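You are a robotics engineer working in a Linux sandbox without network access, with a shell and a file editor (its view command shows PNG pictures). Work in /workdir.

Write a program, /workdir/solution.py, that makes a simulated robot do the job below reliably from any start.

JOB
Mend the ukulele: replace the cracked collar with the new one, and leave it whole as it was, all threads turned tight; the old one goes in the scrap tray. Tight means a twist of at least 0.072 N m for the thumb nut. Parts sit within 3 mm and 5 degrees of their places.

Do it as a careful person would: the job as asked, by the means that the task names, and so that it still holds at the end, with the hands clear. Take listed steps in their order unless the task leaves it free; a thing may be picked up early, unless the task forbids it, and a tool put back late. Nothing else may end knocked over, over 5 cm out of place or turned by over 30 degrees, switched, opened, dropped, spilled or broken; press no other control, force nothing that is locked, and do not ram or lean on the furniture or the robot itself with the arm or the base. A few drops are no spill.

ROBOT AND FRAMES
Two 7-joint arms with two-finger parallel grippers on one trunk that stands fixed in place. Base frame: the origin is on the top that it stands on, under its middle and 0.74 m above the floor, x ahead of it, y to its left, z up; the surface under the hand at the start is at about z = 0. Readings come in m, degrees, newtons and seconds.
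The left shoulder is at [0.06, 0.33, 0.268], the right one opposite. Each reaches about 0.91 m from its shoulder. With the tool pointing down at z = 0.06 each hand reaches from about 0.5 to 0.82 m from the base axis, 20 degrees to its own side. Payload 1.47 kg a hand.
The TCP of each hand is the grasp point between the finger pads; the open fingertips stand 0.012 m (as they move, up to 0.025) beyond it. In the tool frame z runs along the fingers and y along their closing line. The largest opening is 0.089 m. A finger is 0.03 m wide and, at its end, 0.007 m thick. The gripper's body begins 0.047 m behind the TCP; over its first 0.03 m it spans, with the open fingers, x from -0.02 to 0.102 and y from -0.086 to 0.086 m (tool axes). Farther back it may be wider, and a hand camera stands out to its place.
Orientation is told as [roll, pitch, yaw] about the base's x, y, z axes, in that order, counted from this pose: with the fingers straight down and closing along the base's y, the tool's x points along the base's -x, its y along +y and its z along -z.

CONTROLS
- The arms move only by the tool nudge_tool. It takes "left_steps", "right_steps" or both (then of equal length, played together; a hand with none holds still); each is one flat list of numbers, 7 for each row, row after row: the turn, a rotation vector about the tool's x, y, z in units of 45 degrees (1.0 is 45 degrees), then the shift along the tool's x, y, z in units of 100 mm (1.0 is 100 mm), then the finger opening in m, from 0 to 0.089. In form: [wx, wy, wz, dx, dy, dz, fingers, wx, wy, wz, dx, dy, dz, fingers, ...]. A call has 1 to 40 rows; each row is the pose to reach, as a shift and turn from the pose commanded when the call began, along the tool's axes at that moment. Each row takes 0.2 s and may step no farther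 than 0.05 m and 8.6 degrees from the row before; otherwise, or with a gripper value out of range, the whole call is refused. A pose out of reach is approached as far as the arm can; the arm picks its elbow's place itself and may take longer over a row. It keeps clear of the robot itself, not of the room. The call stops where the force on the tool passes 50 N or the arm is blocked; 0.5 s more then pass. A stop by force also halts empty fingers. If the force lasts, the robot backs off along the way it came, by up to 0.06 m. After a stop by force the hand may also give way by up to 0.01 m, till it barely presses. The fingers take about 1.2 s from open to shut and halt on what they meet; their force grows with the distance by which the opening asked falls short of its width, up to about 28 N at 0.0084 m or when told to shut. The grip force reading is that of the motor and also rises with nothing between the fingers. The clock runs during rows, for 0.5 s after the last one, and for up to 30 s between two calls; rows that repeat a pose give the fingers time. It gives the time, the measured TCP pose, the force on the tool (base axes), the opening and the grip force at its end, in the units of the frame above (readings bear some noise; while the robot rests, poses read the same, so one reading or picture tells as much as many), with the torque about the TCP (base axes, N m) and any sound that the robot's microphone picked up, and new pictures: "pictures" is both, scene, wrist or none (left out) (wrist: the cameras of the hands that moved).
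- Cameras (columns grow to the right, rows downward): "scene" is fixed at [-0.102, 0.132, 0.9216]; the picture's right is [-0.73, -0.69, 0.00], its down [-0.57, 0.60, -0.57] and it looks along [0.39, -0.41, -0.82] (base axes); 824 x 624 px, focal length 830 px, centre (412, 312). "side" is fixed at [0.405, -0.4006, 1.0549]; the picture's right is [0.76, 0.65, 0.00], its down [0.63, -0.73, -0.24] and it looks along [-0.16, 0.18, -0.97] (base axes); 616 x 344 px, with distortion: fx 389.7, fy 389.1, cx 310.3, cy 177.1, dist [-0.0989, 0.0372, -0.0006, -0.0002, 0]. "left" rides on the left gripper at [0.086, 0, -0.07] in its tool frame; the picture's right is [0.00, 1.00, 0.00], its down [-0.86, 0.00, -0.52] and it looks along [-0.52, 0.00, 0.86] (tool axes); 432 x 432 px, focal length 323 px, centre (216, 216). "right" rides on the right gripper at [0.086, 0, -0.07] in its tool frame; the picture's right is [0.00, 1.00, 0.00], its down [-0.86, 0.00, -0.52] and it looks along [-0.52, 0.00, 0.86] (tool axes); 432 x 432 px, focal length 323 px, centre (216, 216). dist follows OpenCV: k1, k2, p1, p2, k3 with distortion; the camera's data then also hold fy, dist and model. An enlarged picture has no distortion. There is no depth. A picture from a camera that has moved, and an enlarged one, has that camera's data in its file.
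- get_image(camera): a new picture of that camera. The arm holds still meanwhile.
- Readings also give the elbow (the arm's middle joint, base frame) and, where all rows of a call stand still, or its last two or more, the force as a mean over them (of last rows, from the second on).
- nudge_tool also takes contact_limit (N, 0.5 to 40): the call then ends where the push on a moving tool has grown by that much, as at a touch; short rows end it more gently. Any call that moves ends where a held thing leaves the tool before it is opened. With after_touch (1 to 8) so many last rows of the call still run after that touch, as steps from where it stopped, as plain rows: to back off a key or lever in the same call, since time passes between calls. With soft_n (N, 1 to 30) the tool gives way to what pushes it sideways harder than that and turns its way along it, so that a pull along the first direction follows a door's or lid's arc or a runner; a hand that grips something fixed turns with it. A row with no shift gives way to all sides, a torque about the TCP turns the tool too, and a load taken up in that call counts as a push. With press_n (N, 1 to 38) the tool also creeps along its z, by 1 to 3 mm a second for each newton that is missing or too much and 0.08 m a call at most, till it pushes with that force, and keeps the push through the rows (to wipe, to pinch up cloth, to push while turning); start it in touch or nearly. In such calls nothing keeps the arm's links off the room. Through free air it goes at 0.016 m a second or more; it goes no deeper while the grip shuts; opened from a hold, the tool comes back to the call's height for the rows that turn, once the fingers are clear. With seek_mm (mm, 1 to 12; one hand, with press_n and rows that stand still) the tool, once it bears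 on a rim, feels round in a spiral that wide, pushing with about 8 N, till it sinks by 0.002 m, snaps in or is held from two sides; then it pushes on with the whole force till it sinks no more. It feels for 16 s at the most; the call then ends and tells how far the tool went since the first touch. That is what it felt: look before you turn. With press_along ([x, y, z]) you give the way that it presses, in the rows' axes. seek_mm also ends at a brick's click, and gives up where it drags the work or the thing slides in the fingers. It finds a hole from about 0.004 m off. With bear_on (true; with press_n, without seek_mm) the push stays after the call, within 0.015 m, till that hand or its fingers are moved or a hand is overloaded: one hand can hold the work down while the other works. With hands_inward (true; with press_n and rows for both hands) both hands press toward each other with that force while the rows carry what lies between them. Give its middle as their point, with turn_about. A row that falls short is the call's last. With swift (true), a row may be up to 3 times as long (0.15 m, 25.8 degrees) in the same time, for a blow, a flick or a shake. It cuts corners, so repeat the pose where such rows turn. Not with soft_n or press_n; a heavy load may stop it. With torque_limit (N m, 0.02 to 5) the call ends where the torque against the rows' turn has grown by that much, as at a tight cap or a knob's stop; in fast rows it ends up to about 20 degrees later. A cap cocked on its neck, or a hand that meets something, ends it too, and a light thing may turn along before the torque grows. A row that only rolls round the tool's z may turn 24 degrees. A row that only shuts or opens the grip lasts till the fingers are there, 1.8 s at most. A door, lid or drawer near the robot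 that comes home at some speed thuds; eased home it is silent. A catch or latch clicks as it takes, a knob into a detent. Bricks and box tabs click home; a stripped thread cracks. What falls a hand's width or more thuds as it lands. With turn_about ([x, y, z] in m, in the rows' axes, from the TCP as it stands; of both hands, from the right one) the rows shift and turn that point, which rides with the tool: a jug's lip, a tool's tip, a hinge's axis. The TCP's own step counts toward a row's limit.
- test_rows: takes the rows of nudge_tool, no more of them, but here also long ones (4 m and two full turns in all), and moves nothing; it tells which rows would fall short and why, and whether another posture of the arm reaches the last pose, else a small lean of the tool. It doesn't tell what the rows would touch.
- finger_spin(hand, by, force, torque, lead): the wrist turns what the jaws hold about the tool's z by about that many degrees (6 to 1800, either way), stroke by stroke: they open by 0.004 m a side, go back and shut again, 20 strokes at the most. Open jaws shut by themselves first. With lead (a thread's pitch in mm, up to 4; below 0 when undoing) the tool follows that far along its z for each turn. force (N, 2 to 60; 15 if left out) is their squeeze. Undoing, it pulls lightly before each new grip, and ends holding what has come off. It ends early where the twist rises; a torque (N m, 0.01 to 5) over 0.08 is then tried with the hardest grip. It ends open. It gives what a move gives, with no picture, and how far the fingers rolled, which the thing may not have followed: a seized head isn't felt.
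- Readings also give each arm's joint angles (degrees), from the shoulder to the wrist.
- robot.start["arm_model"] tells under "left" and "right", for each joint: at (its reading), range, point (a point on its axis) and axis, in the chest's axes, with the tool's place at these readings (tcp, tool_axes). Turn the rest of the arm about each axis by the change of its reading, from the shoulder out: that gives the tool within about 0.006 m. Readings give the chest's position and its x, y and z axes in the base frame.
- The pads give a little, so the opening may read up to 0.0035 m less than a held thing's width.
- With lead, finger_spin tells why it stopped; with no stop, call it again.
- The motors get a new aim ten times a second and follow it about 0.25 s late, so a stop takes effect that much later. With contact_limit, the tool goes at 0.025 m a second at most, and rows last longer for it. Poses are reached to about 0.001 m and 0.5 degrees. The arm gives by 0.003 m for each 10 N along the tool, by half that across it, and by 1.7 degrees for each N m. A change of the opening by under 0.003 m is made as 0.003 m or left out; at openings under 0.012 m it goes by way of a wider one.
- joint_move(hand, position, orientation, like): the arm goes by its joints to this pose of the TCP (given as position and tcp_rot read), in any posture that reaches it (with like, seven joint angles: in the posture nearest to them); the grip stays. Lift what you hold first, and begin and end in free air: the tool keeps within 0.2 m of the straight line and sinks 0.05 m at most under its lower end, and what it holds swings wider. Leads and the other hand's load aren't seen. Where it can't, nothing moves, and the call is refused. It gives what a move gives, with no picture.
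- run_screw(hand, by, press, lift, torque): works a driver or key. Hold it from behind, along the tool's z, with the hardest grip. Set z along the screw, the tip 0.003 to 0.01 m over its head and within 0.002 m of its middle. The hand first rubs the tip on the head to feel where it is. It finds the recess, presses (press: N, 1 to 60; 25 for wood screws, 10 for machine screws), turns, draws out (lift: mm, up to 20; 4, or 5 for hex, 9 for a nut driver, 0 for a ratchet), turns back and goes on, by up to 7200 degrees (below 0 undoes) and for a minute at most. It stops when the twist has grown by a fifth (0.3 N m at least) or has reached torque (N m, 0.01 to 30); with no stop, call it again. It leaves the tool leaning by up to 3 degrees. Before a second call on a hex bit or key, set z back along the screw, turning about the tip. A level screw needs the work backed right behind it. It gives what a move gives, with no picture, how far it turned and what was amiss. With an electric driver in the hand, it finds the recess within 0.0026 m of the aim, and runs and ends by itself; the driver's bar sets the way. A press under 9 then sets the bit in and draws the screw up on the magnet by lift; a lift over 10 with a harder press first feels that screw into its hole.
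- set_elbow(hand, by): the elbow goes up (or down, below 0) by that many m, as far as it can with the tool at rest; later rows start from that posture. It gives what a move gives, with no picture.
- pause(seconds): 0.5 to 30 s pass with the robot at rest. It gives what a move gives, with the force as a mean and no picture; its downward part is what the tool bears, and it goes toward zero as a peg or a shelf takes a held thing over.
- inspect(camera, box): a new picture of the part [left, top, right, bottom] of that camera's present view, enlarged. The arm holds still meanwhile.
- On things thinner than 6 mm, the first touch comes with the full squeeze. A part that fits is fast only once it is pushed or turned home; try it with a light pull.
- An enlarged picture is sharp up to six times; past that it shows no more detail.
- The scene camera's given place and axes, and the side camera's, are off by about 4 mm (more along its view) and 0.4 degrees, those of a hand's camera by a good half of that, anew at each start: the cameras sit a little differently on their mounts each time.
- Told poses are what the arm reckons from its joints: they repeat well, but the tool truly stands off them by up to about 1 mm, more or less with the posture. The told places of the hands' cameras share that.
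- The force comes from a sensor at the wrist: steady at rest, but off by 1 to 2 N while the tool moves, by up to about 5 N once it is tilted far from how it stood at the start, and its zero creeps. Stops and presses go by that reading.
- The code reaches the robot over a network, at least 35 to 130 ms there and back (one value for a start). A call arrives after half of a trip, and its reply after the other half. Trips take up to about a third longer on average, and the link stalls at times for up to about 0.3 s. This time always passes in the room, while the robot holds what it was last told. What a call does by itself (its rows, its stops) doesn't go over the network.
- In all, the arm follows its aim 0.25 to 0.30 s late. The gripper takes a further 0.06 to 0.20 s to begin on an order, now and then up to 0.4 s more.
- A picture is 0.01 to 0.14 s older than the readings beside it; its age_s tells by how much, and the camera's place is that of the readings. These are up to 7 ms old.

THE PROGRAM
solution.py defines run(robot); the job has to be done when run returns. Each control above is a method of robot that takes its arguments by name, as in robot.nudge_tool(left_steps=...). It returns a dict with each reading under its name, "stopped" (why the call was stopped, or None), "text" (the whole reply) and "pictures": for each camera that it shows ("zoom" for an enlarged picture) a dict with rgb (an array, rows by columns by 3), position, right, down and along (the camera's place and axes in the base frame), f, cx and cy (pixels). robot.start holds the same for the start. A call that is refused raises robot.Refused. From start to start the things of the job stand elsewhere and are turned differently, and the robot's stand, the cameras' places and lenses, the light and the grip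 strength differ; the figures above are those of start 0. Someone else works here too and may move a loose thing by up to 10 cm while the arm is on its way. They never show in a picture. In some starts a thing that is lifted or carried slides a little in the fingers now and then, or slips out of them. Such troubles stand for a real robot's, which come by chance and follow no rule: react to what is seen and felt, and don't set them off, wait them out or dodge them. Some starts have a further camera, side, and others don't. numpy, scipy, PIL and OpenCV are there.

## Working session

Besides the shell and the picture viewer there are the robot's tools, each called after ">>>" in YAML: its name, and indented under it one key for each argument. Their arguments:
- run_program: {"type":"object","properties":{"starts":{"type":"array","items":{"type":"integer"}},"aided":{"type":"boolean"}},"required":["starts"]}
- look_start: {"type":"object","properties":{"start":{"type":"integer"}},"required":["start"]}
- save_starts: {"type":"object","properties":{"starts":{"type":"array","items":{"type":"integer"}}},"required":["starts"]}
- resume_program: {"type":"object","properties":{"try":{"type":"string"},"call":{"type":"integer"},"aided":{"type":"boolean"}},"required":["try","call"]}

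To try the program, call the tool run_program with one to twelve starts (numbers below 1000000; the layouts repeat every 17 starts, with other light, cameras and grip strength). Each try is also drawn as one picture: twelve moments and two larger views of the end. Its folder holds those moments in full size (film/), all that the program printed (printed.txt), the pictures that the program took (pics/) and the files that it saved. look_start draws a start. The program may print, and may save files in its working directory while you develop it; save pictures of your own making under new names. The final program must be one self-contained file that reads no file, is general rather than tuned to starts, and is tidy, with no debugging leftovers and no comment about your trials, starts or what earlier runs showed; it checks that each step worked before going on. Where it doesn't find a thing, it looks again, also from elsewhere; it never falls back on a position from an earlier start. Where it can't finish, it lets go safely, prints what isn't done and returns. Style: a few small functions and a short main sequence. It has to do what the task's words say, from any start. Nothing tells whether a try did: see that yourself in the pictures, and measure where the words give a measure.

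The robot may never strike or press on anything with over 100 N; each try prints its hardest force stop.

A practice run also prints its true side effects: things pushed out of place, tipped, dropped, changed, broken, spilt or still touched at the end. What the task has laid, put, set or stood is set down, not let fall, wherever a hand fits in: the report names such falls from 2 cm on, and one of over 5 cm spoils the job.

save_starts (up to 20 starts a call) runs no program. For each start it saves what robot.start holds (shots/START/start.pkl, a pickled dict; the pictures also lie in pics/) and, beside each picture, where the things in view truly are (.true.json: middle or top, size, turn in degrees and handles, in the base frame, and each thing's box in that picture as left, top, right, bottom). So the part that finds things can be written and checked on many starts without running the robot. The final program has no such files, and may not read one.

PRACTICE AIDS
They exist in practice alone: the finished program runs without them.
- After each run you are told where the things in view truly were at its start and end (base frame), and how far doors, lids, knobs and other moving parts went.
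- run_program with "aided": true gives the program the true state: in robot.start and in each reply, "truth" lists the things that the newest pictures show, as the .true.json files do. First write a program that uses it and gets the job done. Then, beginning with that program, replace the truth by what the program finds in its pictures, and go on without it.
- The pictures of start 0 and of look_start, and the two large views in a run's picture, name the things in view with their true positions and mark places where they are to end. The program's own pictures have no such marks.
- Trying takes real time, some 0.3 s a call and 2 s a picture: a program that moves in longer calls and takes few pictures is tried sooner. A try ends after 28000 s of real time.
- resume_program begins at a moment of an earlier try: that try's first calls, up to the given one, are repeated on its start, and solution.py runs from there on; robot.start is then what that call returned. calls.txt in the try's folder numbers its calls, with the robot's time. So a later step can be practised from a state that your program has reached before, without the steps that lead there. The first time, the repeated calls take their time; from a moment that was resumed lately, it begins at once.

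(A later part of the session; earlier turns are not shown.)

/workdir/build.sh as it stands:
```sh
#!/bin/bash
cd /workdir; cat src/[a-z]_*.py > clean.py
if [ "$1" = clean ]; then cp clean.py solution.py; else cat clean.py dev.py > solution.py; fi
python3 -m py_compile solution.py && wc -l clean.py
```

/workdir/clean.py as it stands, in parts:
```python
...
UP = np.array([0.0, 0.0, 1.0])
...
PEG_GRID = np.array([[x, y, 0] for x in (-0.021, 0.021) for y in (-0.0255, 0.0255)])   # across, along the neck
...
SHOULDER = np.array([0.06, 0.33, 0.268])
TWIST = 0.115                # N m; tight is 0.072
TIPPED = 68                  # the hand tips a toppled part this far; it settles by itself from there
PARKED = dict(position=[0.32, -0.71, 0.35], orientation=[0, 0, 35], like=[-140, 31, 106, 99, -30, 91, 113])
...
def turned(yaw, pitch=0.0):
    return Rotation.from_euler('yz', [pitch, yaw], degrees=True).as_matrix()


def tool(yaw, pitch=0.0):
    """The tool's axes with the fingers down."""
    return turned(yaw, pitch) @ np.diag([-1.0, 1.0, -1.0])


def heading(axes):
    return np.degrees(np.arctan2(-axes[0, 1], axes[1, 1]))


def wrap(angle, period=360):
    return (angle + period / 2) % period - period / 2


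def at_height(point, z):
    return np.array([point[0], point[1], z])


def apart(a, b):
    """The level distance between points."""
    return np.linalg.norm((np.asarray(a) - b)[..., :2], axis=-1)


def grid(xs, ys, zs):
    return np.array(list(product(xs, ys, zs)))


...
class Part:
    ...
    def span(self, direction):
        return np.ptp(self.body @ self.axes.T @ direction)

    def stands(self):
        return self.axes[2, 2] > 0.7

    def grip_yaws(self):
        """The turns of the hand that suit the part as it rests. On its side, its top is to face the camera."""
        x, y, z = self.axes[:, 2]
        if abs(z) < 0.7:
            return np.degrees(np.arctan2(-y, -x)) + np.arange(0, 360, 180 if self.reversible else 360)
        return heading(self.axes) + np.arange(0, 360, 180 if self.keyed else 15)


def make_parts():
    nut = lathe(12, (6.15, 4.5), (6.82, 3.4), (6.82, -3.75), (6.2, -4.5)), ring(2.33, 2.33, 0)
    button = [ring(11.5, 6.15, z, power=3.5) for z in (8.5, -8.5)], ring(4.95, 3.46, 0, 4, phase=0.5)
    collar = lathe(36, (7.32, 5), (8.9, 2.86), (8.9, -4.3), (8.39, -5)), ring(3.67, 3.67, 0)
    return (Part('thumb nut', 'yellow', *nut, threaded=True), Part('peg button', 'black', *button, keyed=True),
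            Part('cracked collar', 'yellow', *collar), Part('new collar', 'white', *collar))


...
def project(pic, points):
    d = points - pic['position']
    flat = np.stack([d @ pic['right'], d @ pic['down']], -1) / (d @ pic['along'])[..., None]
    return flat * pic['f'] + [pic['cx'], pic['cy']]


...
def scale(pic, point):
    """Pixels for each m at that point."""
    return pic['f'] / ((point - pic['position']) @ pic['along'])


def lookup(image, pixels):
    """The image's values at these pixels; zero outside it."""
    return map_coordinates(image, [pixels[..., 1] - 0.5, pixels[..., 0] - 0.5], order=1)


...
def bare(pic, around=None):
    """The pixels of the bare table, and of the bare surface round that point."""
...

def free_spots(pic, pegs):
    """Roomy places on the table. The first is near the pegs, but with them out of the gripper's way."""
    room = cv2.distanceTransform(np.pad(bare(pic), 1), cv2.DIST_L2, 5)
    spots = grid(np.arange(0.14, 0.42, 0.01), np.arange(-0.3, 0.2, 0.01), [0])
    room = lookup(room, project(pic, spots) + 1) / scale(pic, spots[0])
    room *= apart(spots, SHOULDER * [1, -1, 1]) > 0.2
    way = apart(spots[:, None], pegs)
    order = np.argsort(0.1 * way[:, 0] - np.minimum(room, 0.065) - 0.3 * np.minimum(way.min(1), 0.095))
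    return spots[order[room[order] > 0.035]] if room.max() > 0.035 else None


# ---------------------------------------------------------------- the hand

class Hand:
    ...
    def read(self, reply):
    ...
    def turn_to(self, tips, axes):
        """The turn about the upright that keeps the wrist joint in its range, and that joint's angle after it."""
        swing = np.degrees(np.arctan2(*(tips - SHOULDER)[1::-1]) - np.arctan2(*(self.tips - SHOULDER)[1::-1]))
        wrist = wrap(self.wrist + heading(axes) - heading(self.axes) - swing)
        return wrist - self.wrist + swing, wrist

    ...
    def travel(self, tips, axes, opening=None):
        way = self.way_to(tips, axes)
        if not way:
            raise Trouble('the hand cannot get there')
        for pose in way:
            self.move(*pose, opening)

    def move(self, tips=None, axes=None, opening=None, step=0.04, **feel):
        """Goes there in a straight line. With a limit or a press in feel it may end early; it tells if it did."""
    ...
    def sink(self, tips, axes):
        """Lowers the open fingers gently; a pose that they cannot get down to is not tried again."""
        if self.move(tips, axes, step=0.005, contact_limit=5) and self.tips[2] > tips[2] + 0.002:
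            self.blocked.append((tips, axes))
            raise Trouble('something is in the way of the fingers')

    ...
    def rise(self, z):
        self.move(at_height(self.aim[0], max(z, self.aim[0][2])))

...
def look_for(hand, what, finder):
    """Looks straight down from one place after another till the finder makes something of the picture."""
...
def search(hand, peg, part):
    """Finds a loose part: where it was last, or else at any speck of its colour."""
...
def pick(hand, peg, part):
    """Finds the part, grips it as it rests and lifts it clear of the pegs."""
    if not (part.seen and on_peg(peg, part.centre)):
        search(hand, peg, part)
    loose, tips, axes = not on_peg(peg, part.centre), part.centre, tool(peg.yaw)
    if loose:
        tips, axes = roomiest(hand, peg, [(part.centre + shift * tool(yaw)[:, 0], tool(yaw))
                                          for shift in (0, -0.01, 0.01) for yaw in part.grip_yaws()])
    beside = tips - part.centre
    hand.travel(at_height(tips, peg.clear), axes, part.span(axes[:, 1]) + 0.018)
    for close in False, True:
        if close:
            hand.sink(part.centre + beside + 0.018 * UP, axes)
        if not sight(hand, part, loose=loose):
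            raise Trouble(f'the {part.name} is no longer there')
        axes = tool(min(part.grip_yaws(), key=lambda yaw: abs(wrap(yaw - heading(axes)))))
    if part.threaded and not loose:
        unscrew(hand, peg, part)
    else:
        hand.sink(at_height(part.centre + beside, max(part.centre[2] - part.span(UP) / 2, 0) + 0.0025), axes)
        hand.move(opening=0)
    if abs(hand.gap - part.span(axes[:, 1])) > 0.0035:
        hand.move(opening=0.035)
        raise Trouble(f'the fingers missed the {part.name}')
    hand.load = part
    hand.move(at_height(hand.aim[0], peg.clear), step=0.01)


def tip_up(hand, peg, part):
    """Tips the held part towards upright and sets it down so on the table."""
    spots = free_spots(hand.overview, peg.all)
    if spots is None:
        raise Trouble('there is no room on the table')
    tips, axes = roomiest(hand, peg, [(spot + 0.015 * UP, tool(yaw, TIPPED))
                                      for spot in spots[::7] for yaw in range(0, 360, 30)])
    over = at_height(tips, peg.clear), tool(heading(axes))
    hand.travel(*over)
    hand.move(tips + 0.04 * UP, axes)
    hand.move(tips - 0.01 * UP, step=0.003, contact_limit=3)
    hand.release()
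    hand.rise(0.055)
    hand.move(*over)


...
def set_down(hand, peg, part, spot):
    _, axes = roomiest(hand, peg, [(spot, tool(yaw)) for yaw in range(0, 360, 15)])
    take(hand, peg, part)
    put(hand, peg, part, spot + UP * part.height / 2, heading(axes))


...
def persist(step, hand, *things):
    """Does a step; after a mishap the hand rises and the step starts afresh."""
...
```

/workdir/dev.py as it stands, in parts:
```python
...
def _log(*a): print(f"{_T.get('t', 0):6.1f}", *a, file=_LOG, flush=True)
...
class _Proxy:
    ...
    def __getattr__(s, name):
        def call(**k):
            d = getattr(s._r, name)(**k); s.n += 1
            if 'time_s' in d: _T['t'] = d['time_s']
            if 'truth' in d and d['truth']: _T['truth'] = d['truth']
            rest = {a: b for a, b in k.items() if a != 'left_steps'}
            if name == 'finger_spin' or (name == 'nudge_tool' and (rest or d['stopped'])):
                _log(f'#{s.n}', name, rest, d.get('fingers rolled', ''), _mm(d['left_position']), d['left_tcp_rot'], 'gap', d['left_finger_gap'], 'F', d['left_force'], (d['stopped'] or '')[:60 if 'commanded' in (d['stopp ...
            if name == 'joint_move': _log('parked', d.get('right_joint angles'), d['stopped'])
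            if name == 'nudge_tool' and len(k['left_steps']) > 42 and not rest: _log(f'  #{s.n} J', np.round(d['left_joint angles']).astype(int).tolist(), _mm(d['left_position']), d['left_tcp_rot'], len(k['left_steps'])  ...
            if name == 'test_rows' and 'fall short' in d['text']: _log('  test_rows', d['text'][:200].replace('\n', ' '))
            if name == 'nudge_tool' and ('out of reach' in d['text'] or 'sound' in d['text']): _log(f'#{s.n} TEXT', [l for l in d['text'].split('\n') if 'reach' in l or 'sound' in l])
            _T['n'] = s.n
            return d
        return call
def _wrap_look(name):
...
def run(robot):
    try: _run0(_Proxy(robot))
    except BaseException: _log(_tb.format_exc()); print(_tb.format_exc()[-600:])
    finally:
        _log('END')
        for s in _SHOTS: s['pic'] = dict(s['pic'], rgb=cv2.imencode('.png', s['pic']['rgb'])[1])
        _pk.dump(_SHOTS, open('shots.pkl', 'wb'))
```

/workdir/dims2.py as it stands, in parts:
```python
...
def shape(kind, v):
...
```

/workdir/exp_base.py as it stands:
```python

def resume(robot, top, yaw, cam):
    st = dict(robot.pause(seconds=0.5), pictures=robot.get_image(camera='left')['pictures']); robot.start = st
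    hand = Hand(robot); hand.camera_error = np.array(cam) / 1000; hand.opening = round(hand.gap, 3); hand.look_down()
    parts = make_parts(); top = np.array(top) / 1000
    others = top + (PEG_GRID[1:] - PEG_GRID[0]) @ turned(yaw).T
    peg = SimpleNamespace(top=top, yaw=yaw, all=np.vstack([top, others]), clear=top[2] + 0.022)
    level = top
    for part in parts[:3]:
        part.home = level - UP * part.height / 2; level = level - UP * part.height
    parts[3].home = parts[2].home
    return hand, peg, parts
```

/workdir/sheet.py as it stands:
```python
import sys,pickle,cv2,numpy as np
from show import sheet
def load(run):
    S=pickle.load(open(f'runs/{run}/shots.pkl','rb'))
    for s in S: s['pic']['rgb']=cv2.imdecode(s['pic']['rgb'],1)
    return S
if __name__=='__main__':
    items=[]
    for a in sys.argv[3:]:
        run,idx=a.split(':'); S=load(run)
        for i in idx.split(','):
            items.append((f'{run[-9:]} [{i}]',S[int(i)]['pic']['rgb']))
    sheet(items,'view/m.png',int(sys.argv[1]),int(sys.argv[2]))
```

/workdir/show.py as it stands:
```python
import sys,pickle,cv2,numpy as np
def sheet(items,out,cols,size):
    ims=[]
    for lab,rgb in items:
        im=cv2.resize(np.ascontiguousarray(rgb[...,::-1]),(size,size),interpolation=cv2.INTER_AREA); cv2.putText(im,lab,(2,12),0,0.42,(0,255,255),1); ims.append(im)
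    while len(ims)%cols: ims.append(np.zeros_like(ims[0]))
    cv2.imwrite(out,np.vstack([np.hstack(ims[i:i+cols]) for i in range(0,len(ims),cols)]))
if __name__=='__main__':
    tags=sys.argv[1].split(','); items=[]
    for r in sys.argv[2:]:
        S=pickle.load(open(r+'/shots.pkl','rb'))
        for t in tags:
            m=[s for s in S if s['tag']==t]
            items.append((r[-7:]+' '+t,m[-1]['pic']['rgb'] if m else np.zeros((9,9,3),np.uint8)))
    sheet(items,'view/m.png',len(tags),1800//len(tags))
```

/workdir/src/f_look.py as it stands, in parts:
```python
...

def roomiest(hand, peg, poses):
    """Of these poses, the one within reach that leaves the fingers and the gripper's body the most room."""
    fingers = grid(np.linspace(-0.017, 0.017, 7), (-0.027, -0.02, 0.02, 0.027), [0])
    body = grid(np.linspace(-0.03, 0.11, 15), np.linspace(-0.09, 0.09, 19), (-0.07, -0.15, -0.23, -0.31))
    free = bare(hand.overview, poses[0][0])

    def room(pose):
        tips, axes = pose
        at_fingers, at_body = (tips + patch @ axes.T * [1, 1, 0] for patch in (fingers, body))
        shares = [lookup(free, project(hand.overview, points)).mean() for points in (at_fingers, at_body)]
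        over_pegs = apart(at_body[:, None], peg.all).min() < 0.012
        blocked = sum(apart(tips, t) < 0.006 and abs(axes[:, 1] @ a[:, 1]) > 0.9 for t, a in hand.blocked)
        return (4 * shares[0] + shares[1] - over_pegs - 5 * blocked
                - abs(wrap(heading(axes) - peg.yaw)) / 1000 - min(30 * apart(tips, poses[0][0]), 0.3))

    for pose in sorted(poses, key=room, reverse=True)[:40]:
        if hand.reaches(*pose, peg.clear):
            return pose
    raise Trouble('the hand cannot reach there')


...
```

View /workdir/runs/027_start9/film.png

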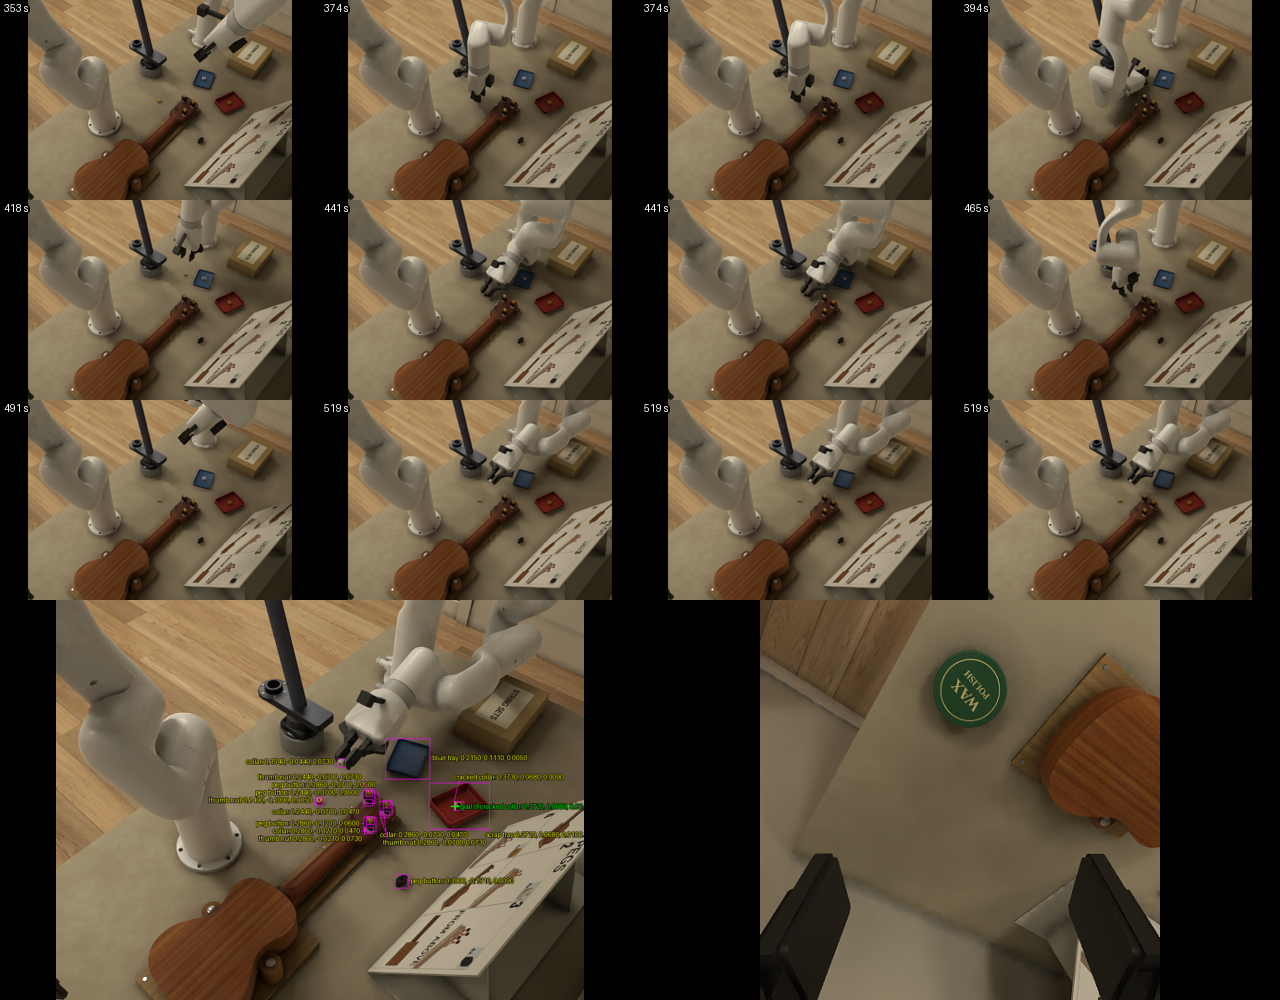

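```bash
cd /workdir; python3 - <<'EOF'
p='src/a_head.py'; s=open(p).read()
s=s.replace("TIPPED = 68                  # the hand tips a toppled part this far; it settles by itself from there","LEANS = -20, 52              # a toppled part is gripped at one lean and let go at the other; it settles from there")
s=s.replace('''def wrap(''','''def bearing(way):
    return np.degrees(np.arctan2(way[1], way[0]))


def wrap(''')
s=s.replace("    return np.degrees(np.arctan2(-axes[0, 1], axes[1, 1]))","    return bearing(axes[:, 1]) - 90")
open(p,'w').write(s)
p='src/e_hand.py'; s=open(p).read()
s=s.replace("swing = np.degrees(np.arctan2(*(tips - SHOULDER)[1::-1]) - np.arctan2(*(self.tips - SHOULDER)[1::-1]))","swing = bearing(tips - SHOULDER) - bearing(self.tips - SHOULDER)")
open(p,'w').write(s)
p='src/b_parts.py'; s=open(p).read()
a=s.index("    def grip_yaws"); b=s.index("def make_parts")
s=s[:a]+'''    def grips(self):
        """The tool's axes that suit the part as it rests. On its side, its top is to face the camera."""
        yaws = heading(self.axes) + np.arange(0, 360, 180 if self.keyed else 15)
        if abs(self.axes[2, 2]) < 0.7:
            yaws = bearing(-self.axes[:, 2]) + np.arange(0, 360, 180 if self.reversible else 360)
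        return [tool(yaw, 0 if self.stands() else LEANS[0]) for yaw in yaws]


'''+s[b:]
open(p,'w').write(s)
p='src/f_look.py'; s=open(p).read()
s=s.replace("def roomiest(hand, peg, poses):","def roomiest(hand, peg, poses, middle=None):").replace("bare(hand.overview, poses[0][0])","bare(hand.overview, middle)")
s=s.replace('''        return (4 * shares[0] + shares[1] - over_pegs - 5 * blocked
                - abs(wrap(heading(axes) - peg.yaw)) / 1000 - min(30 * apart(tips, poses[0][0]), 0.3))
''','''        off = abs(wrap(heading(axes) - peg.yaw)) / 1000 + (0 if middle is None else 30 * apart(tips, middle))
        return 4 * shares[0] + shares[1] - over_pegs - 5 * blocked - off
''')
open(p,'w').write(s)
p='src/g_steps.py'; s=open(p).read()
s=s.replace('''        tips, axes = roomiest(hand, peg, [(part.centre + shift * tool(yaw)[:, 0], tool(yaw))
                                          for shift in (0, -0.01, 0.01) for yaw in part.grip_yaws()])
''','''        poses = [(part.centre + shift * grip[:, 0], grip) for shift in (0, -0.01, 0.01) for grip in part.grips()]
        tips, axes = roomiest(hand, peg, poses, part.centre)
''')
s=s.replace("axes = tool(min(part.grip_yaws(), key=lambda yaw: abs(wrap(yaw - heading(axes)))))","axes = max(part.grips(), key=lambda grip: np.sum(grip * axes))")
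s=s.replace('''        hand.sink(at_height(part.centre + beside, max(part.centre[2] - part.span(UP) / 2, 0) + 0.0025), axes)
''','''        foot = max(part.centre[2] - part.span(UP) / 2, 0)
        hand.sink(at_height(part.centre + beside, foot + (0.0025 if part.stands() else 0.006)), axes)
''')
s=s.replace('''    tips, axes = roomiest(hand, peg, [(spot + 0.015 * UP, tool(yaw, TIPPED))
                                      for spot in spots[::7] for yaw in range(0, 360, 30)])
''','''    poses = [(spot + 0.012 * UP, tool(bearing(spot - SHOULDER) + turn, LEANS[1]))   # wrist away from the shoulder
             for spot in spots[::7] for turn in range(-100, 101, 25)]
    tips, axes = roomiest(hand, peg, poses)
''')
s=s.replace('''    over = at_height(tips, peg.clear), tool(heading(axes))
    hand.travel(*over)
    hand.move(tips + 0.04 * UP, axes)
    hand.move(tips - 0.01 * UP, step=0.003, contact_limit=3)
''','''    over = at_height(tips, peg.clear), tool(heading(axes))
    hand.travel(*over)
    hand.move(tips + 0.03 * UP, axes)
    hand.move(tips - 0.005 * UP, step=0.003, contact_limit=3)
''')
s=s.replace("[(spot, tool(yaw)) for yaw in range(0, 360, 15)])","[(spot, tool(yaw)) for yaw in range(0, 360, 15)], spot)")
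open(p,'w').write(s)
p='dev.py'; s=open(p).read()
s=s.replace("            _T['n'] = s.n\n","            _T['n'] = s.n\n            if 'left_elbow' in d: _T['elbow'] = min(_T.get('elbow', 9), d['left_elbow'][2])\n").replace("_log('END')","_log('END elbow', _T.get('elbow'))")
open(p,'w').write(s)
EOF
./build.sh
cat > ex21.py <<'EOF'

def topple(hand, peg, part, turn=0, lean=(-25, 60)):
    """dev: grips the standing part at a lean and lets it go at another"""
    global LEANS
    keep = LEANS; LEANS = lean
    st, gr = part.stands, part.grips
    part.stands = lambda: False
    part.grips = lambda: [tool(heading(part.axes) + turn + y, lean[0]) for y in (0, 180)]
    hand.rise(0.1)
    pick(hand, peg, part)
    part.stands, part.grips = st, gr
    tip_up(hand, peg, part)
    LEANS = keep
    _log('TOPPLED', part.name)

def _run0(robot):
    hand, peg, (nut, button, old, new) = resume(robot, [244.0, -120.8, 77.7], 0, [0.7, 1.8, 3.9])
    nut.centre, button.centre = np.array([0.149, -0.11, 0.0045]), np.array([0.39, -0.15, 0.0085])
    for part, turn in (button, 90), (button, 0), (new, 0), (nut, 0):
        topple(hand, peg, part, turn)
        persist(lay_aside, hand, peg, part)
EOF
cat clean.py dev.py exp_base.py ex21.py > solution.py
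```

```text
731 clean.py
```

>>> resume_program:
  try: "023_start9"
  call: 113
  aided: true

```text
start 9: the program ran to its end; ended at 377 s after 17 calls; force stops 0; side effects: none; picture: runs/028_start9/film.png
truly, at the start (base frame, m): collar middle [0.215, 0.111, 0.009], turned -70.0 degrees; peg button middle [0.244, -0.121, 0.06], turned -90.0 degrees; collar middle [0.286, -0.121, 0.047], turned -90.0 degrees; peg button middle [0.286, -0.121, 0.06], turned -90.0 degrees; collar middle [0.244, -0.07, 0.047], turned -90.0 degrees; peg button middle [0.244, -0.07, 0.06], turned -90.0 degrees; collar middle [0.286, -0.07, 0.047], turned -90.0 degrees; peg button middle [0.286, -0.07, 0.06], turned -90.0 degrees; thumb nut middle [0.244, -0.121, 0.073], turned -90.0 degrees; thumb nut middle [0.286, -0.121, 0.073], turned -90.0 degrees; thumb nut middle [0.244, -0.07, 0.073], turned -90.0 degrees; thumb nut middle [0.286, -0.07, 0.073], turned -90.0 degrees; cracked collar middle [0.244, -0.121, 0.047], turned -90.0 degrees; koa scrap top [0.372, 0.068, 0.004], turned -110.0 degrees; leaflet middle [0.557, -0.123, 0.133], turned -93.0 degrees; scrap tray middle [0.372, 0.068, 0.01], turned -110.0 degrees
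truly, at the end (base frame, m): collar middle [0.215, 0.111, 0.009], turned -70.0 degrees; peg button middle [0.39, -0.151, 0.009], turned 165.0 degrees; collar middle [0.286, -0.121, 0.047], turned -90.0 degrees; peg button middle [0.286, -0.121, 0.06], turned -90.0 degrees; collar middle [0.244, -0.07, 0.047], turned -90.0 degrees; peg button middle [0.244, -0.07, 0.06], turned -90.0 degrees; collar middle [0.286, -0.07, 0.047], turned -90.0 degrees; peg button middle [0.286, -0.07, 0.06], turned -90.0 degrees; thumb nut middle [0.148, -0.111, 0.005], turned -75.0 degrees; thumb nut middle [0.286, -0.121, 0.073], turned -90.0 degrees; thumb nut middle [0.244, -0.07, 0.073], turned -90.0 degrees; thumb nut middle [0.286, -0.07, 0.073], turned -90.0 degrees; cracked collar middle [0.373, 0.068, 0.009], turned 60.0 degrees; koa scrap top [0.372, 0.068, 0.004], turned -110.0 degrees; leaflet middle [0.558, -0.123, 0.133], turned -93.0 degrees; scrap tray middle [0.372, 0.068, 0.01], turned -110.0 degrees
 File "solution.py", line 826, in _run0
    topple(hand, peg, part, turn)
    ~~~~~~^^^^^^^^^^^^^^^^^^^^^^^
  File "solution.py", line 816, in topple
    pick(hand, peg, part)
    ~~~~^^^^^^^^^^^^^^^^^
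  File "solution.py", line 778, in g
    try: out = f(*a, **k)
               ~^^^^^^^^^
  File "solution.py", line 567, in pick
    hand.sink(part.centre + beside + 0.018 * UP, axes)
    ~~~~~~~~~^^^^^^^^^^^^^^^^^^^^^^^^^^^^^^^^^^^^^^^^^
  File "solution.py", line 367, in sink
    raise Trouble('something is in the way of the fingers')
<run_path>.Trouble: something is in the way of the fingers
```

```bash
cd /workdir; grep -v "test_rows\| J \[\|contact_limit\|roomiest\|search" runs/028_start9/log.txt | cut -c1-120; grep " J \[.*, \(5[0-9]\|60\)\.[0-9], " runs/028_start9/log.txt | cut -c1-120
```

```text
 355.4 #4 pick peg button
 356.7   #9 [2] sight peg button  True [0.93] [390.2, -151.1, 5.7] yaw 74.8 tilt 0.0 
 362.7   #11 [3] sight peg button  True [0.88] [389.9, -151.1, 4.8] yaw 75.0 tilt 0.0 
 366.0    pose [381.1, -148.7, 9.0] [-8.8, 2.3, 4.2] -195
 371.4   #16 [4] sight peg button  True [0.96] [390.6, -152.0, 8.7] yaw 75.0 tilt 0.0 
 376.9 TROUBLE in pick something is in the way of the fingers
 376.9 Traceback (most recent call last):
  File "solution.py", line 789, in run
    try: _run0(_Proxy(robot))
         ~~~~~^^^^^^^^^^^^^^^
  File "solution.py", line 826, in _run0
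    topple(hand, peg, part, turn)
    ~~~~~~^^^^^^^^^^^^^^^^^^^^^^^
  File "solution.py", line 816, in topple
    pick(hand, peg, part)
    ~~~~^^^^^^^^^^^^^^^^^
  File "solution.py", line 778, in g
    try: out = f(*a, **k)
               ~^^^^^^^^^
  File "solution.py", line 567, in pick
    hand.sink(part.centre + beside + 0.018 * UP, axes)
    ~~~~~~~~~^^^^^^^^^^^^^^^^^^^^^^^^^^^^^^^^^^^^^^^^^
  File "solution.py", line 367, in sink
    raise Trouble('something is in the way of the fingers')
<run_path>.Trouble: something is in the way of the fingers

 376.9 END elbow 0.397
```

```bash
cd /workdir; cut -c1-250 runs/028_start9/log.txt | head -16; python3 - <<'EOF'
import cv2,glob,numpy as np
from sheet import load
S=load('028_start9')
a=cv2.imread(sorted(glob.glob('runs/028_start9/film/*.png'))[-1]); b=cv2.resize(S[1]['pic']['rgb'][...,::-1],(a.shape[0],)*2)
cv2.imwrite('view/m.png',np.hstack([a,b]))
EOF
```

```text
 355.4 #4 pick peg button
 355.4 #4 search peg button
 356.7   #9 [2] sight peg button  True [0.93] [390.2, -151.1, 5.7] yaw 74.8 tilt 0.0 
 362.7   #11 [3] sight peg button  True [0.88] [389.9, -151.1, 4.8] yaw 75.0 tilt 0.0 
 366.0 #12 roomiest [389.9, -151.1, 4.8]
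 366.0    pose [381.1, -148.7, 9.0] [-8.8, 2.3, 4.2] -195
 371.4   #15 J [72, 54, -41, 63, 41, 98, 19] [391.4, -151.0, 122.8] [0.0, -25.3, 165.1] 22
 371.4   #16 [4] sight peg button  True [0.96] [390.6, -152.0, 8.7] yaw 75.0 tilt 0.0 
 376.9 #17 nudge_tool {'contact_limit': 5}  [391.3, -151.8, 89.3] [0.0, -25.2, 165.0] gap 0.0408 F [-0.9, 0.4, 0.3] stopped in row 9 (left hand): the force on the tool changed 
 376.9 TROUBLE in pick something is in the way of the fingers
 376.9 Traceback (most recent call last):
  File "solution.py", line 789, in run
    try: _run0(_Proxy(robot))
         ~~~~~^^^^^^^^^^^^^^^
  File "solution.py", line 826, in _run0
    topple(hand, peg, part, turn)
```

View /workdir/view/m.png

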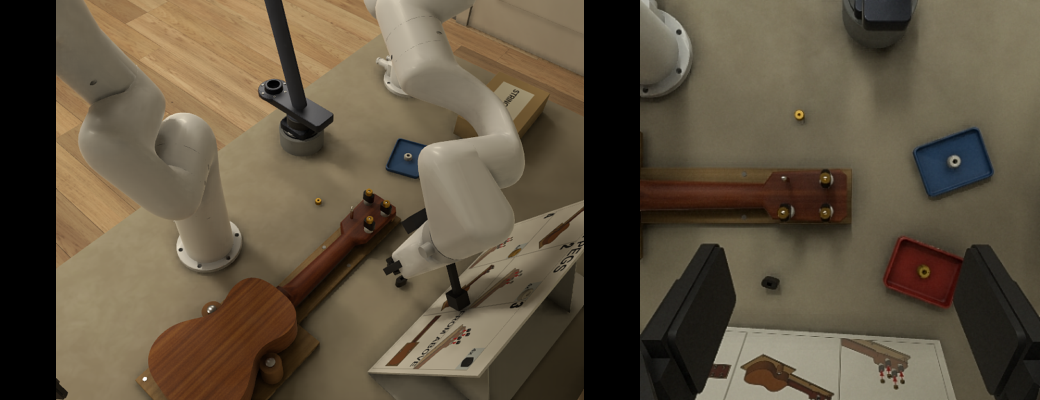

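```bash
cd /workdir; python3 - <<'EOF'
p='src/d_find.py'; s=open(p).read()
s=s[:s.index("def free_spots")]+'''def free_spots(pic, pegs):
    """Roomy places on the table, the best first: in the open and near the pegs, but not right beside them."""
    spots = grid(np.arange(0.14, 0.42, 0.01), np.arange(-0.3, 0.2, 0.01), [0])
    free, pixels, size = np.pad(bare(pic), 1), project(pic, spots) + 1, scale(pic, spots[0])
    room = lookup(cv2.distanceTransform(free, cv2.DIST_L2, 5), pixels) / size
    openness = lookup(cv2.GaussianBlur(np.float32(free), (0, 0), 0.06 * size), pixels)
    way = apart(spots[:, None], pegs)
    merit = np.minimum(room, 0.055) + 0.08 * openness + 0.3 * np.minimum(way.min(1), 0.095) - 0.08 * way[:, 0]
    fit_ones = (room > 0.035) & (apart(spots, SHOULDER * [1, -1, 1]) > 0.2)
    return spots[fit_ones][np.argsort(-merit[fit_ones])] if fit_ones.any() else None

'''
open(p,'w').write(s)
EOF
./build.sh; cat > t_spot.py <<'EOF'
import numpy as np,re,sys,glob
from clean import *
from sheet import load
from show import sheet
items=[]
for run in ['021_start17']+[f'022_start{i}' for i in range(1,8)]+[f'023_start{i}' for i in range(8,17)]:
    S=load(run); pic=S[0]['pic']; pic['rgb']=pic['rgb'].copy()
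    m=re.search(r'peg \[(.*?)\] yaw (\S+)',open(f'runs/{run}/log.txt').read())
    top=np.array(eval(m.group(1)))/1000; yaw=float(m.group(2))
    pegs=top+(PEG_GRID-PEG_GRID[0])@turned(yaw).T
    lab=run[9:]
    for col in (255,200,0),(0,0,0):
        sp=free_spots(pic,pegs)[0]; lab+=f' {sp[0]:.2f},{sp[1]:.2f}'
        cv2.circle(pic['rgb'],tuple(project(pic,sp).astype(int).tolist()),7,col,-1)
    items.append((lab,pic['rgb']))
sheet(items,'view/m.png',6,300)
EOF
python3 t_spot.py
```

```text
732 clean.py
```

View /workdir/view/m.png

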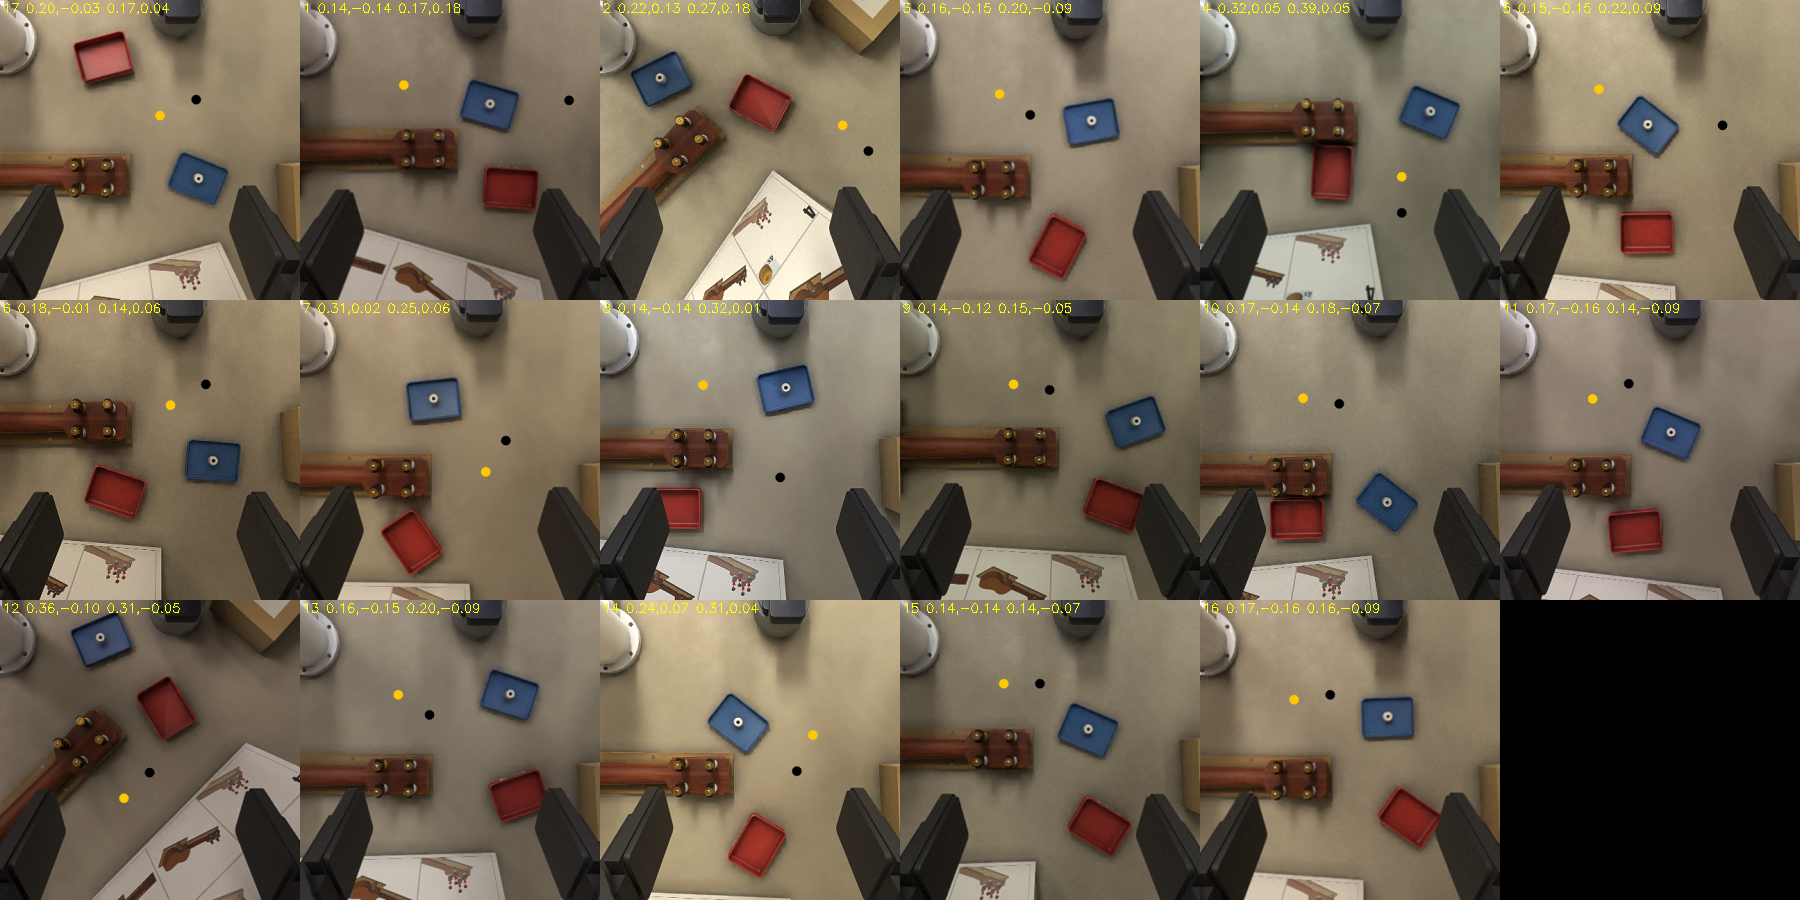

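```bash
cd /workdir; python3 - <<'EOF'
p='src/d_find.py'; s=open(p).read()
s=s[:s.index("def free_spots")]+'''def free_spots(pic, pegs):
    """Roomy places on the table, the best first: near the pegs, but not right beside them or the robot."""
    spots = grid(np.arange(0.14, 0.42, 0.01), np.arange(-0.24, 0.13, 0.01), [0])
    free, pixels, size = np.pad(bare(pic), 1), project(pic, spots) + 1, scale(pic, spots[0])
    room = lookup(cv2.distanceTransform(free, cv2.DIST_L2, 5), pixels) / size
    openness = lookup(cv2.GaussianBlur(np.float32(free), (0, 0), 0.06 * size), pixels)
    to_pegs, to_posts = apart(spots[:, None], pegs), apart(spots[:, None], np.outer([-1, 0, 1], SHOULDER) * 1)
    merit = (room.clip(0, 0.05) + 0.05 * openness - 0.1 * to_pegs[:, 0]
             + 0.3 * to_pegs.min(1).clip(0, 0.095) + 0.4 * to_posts.min(1).clip(0, 0.22))
    order = [k for k in np.argsort(-merit) if room[k] > 0.035]
    return spots[order] if order else None

'''
s=s.replace("np.outer([-1, 0, 1], SHOULDER) * 1","POSTS")
open(p,'w').write(s)
p='src/a_head.py'; s=open(p).read()
s=s.replace("TWIST =","POSTS = np.array([SHOULDER, [0, 0, 0], SHOULDER * [1, -1, 1]])   # where the arms and the trunk stand\nTWIST =")
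open(p,'w').write(s)
EOF
./build.sh; python3 t_spot.py; grep -h -B6 -A12 "TROUBLE in take" runs/023_start10/log.txt | grep sight | cut -c1-120
```

```text
734 clean.py
 400.7   #166 [40] sight thumb nut  True 0.92 [200.2, -160.9, 0.4] yaw 1.6 tilt 0.0 
 404.1   #170 [41] sight thumb nut  True 0.92 [200.6, -160.3, 2.9] yaw 4.2 tilt 0.0 
 405.7   #172 [42] sight thumb nut  False 0.12 [207.3, -164.3, 2.5] yaw 11.5 tilt 0.0 
 409.7   #178 [44] sight thumb nut  True 0.93 [174.3, -102.2, -4.6] yaw -3.0 tilt 0.0 
 413.0   #182 [45] sight thumb nut  True 0.91 [176.0, -101.5, 2.9] yaw -0.3 tilt 0.0 
 414.7   #184 [46] sight thumb nut  True 0.87 [175.4, -101.6, 4.4] yaw 7.0 tilt 0.0 
```

View /workdir/view/m.png

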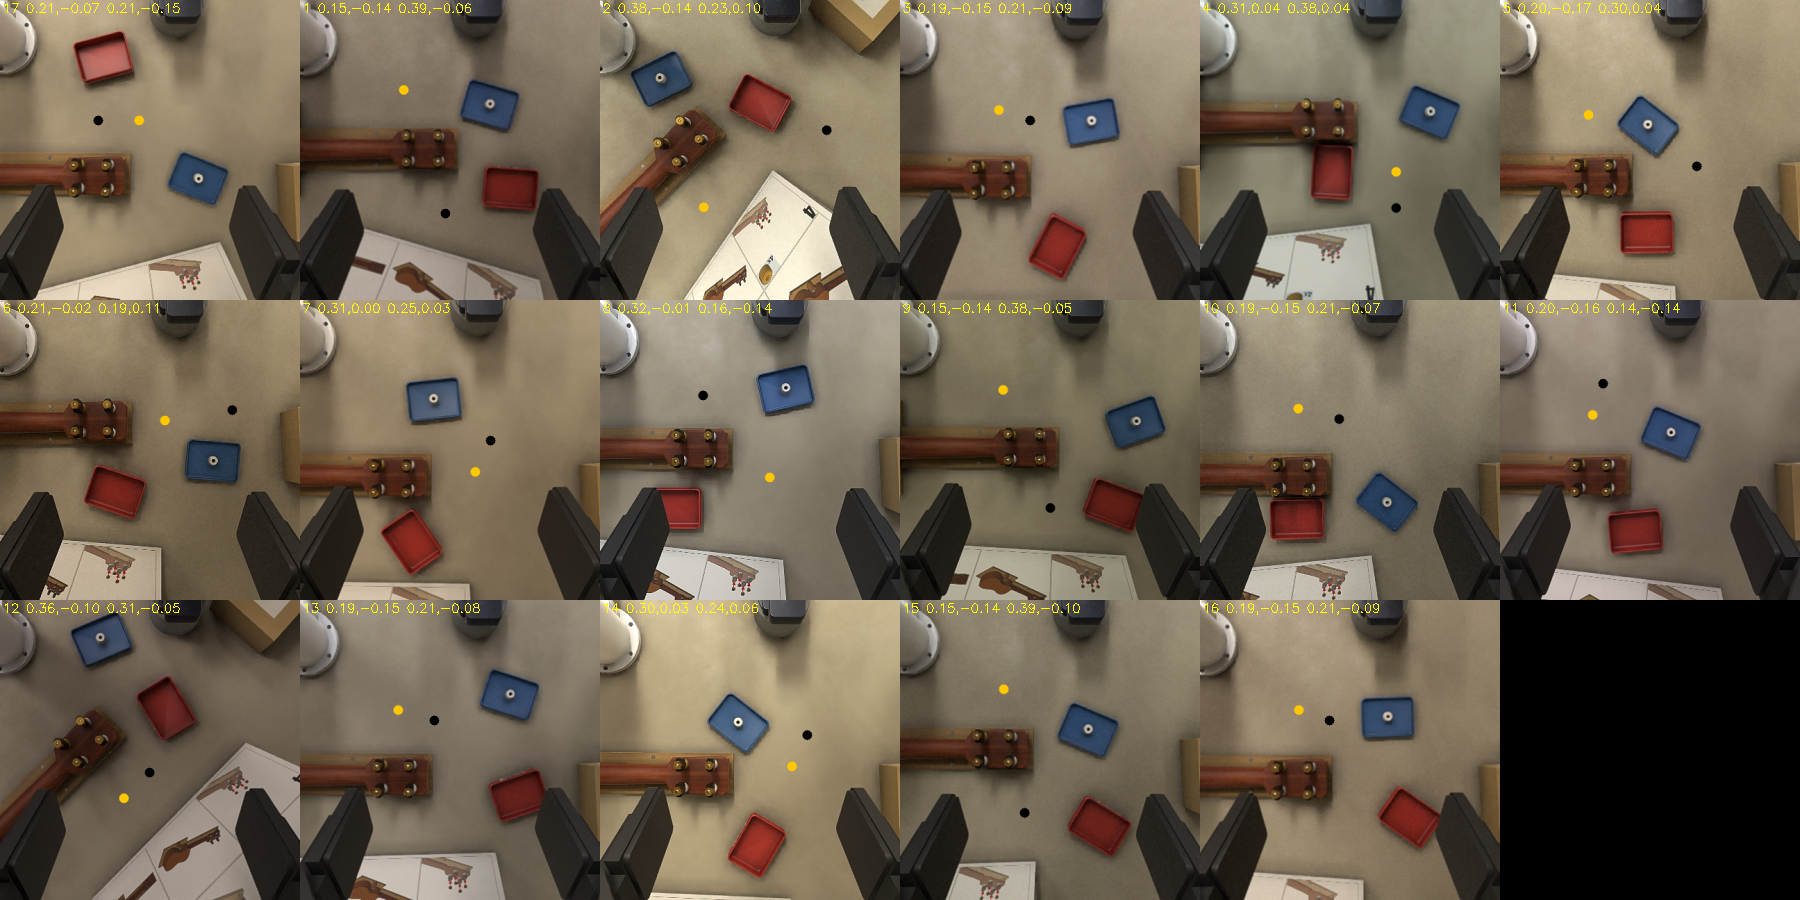

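```bash
cd /workdir; python3 - <<'EOF'
s=open('ex21.py').read()
s=s[:s.index("def _run0")]+'''def _run0(robot):
    hand, peg, (nut, button, old, new) = resume(robot, [244.0, -120.8, 77.7], 0, [0.7, 1.8, 3.9])
    nut.centre, button.centre = np.array([0.149, -0.11, 0.0045]), np.array([0.39, -0.15, 0.0085])
    look_for(hand, 'x', lambda pic: 1)
    for part, turn in (button, 90), (button, 0), (new, 0), (nut, 0):
        if part is not nut: persist(set_down, hand, peg, part, np.array([0.26, 0.02, 0]) if part is button else np.array([0.17, 0.0, 0]))
        persist(topple, hand, peg, part, turn)
        persist(lay_aside, hand, peg, part)
'''
s=s.replace("    pick(hand, peg, part)\n    part.stands, part.grips = st, gr\n","    try: pick(hand, peg, part)\n    finally: part.stands, part.grips = st, gr\n")
open('ex21.py','w').write(s)
EOF
cat clean.py dev.py exp_base.py ex21.py > solution.py
```

```text
(no output)
```

>>> resume_program:
  try: "023_start9"
  call: 113
  aided: true

```text
start 9: the program ran to its end; ended at 1366 s after 659 calls; force stops 0; side effects: none; picture: runs/029_start9/film.png
truly, at the start (base frame, m): collar middle [0.215, 0.111, 0.009], turned -70.0 degrees; peg button middle [0.244, -0.121, 0.06], turned -90.0 degrees; collar middle [0.286, -0.121, 0.047], turned -90.0 degrees; peg button middle [0.286, -0.121, 0.06], turned -90.0 degrees; collar middle [0.244, -0.07, 0.047], turned -90.0 degrees; peg button middle [0.244, -0.07, 0.06], turned -90.0 degrees; collar middle [0.286, -0.07, 0.047], turned -90.0 degrees; peg button middle [0.286, -0.07, 0.06], turned -90.0 degrees; thumb nut middle [0.244, -0.121, 0.073], turned -90.0 degrees; thumb nut middle [0.286, -0.121, 0.073], turned -90.0 degrees; thumb nut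 middle [0.244, -0.07, 0.073], turned -90.0 degrees; thumb nut middle [0.286, -0.07, 0.073], turned -90.0 degrees; cracked collar middle [0.244, -0.121, 0.047], turned -90.0 degrees; koa scrap top [0.372, 0.068, 0.004], turned -110.0 degrees; leaflet middle [0.557, -0.123, 0.133], turned -93.0 degrees; scrap tray middle [0.372, 0.068, 0.01], turned -110.0 degrees
truly, at the end (base frame, m): collar middle [0.162, -0.17, 0.005], turned 147.0 degrees; peg button middle [0.388, -0.06, 0.009], turned -165.0 degrees; collar middle [0.286, -0.121, 0.047], turned -90.0 degrees; peg button middle [0.286, -0.121, 0.06], turned -90.0 degrees; collar middle [0.244, -0.07, 0.047], turned -90.0 degrees; peg button middle [0.244, -0.07, 0.06], turned -90.0 degrees; collar middle [0.286, -0.07, 0.047], turned -90.0 degrees; peg button middle [0.286, -0.07, 0.06], turned -90.0 degrees; thumb nut middle [0.15, 0.057, 0.006], turned 163.0 degrees; thumb nut middle [0.286, -0.121, 0.073], turned -90.0 degrees; thumb nut middle [0.244, -0.07, 0.073], turned -90.0 degrees; thumb nut middle [0.286, -0.07, 0.073], turned -90.0 degrees; cracked collar middle [0.373, 0.068, 0.009], turned 60.0 degrees; koa scrap top [0.372, 0.068, 0.004], turned -110.0 degrees; blue tray middle [0.215, 0.111, 0.005], turned -70.0 degrees; scrap tray middle [0.372, 0.068, 0.01], turned -110.0 degrees
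lay_aside: the hand fell short
lay_aside: the thumb nut is no longer there
lay_aside: the thumb nut is no longer there
lay_aside: the thumb nut is no longer there
lay_aside: the thumb nut is no longer there
lay_aside: the thumb nut is no longer there
lay_aside: the thumb nut is no longer there
lay_aside: the thumb nut is no longer there
lay_aside: the thumb nut is no longer there
Traceback (most recent call last):
  File "solution.py", line 792, in run
    try: _run0(_Proxy(robot))
         ~~~~~^^^^^^^^^^^^^^^
  File "solution.py", line 832, in _run0
    persist(lay_aside, hand, peg, part)
    ~~~~~~~^^^^^^^^^^^^^^^^^^^^^^^^^^^^
  File "solution.py", line 684, in persist
    raise Trouble('I give up')
<run_path>.Trouble: I give up
```

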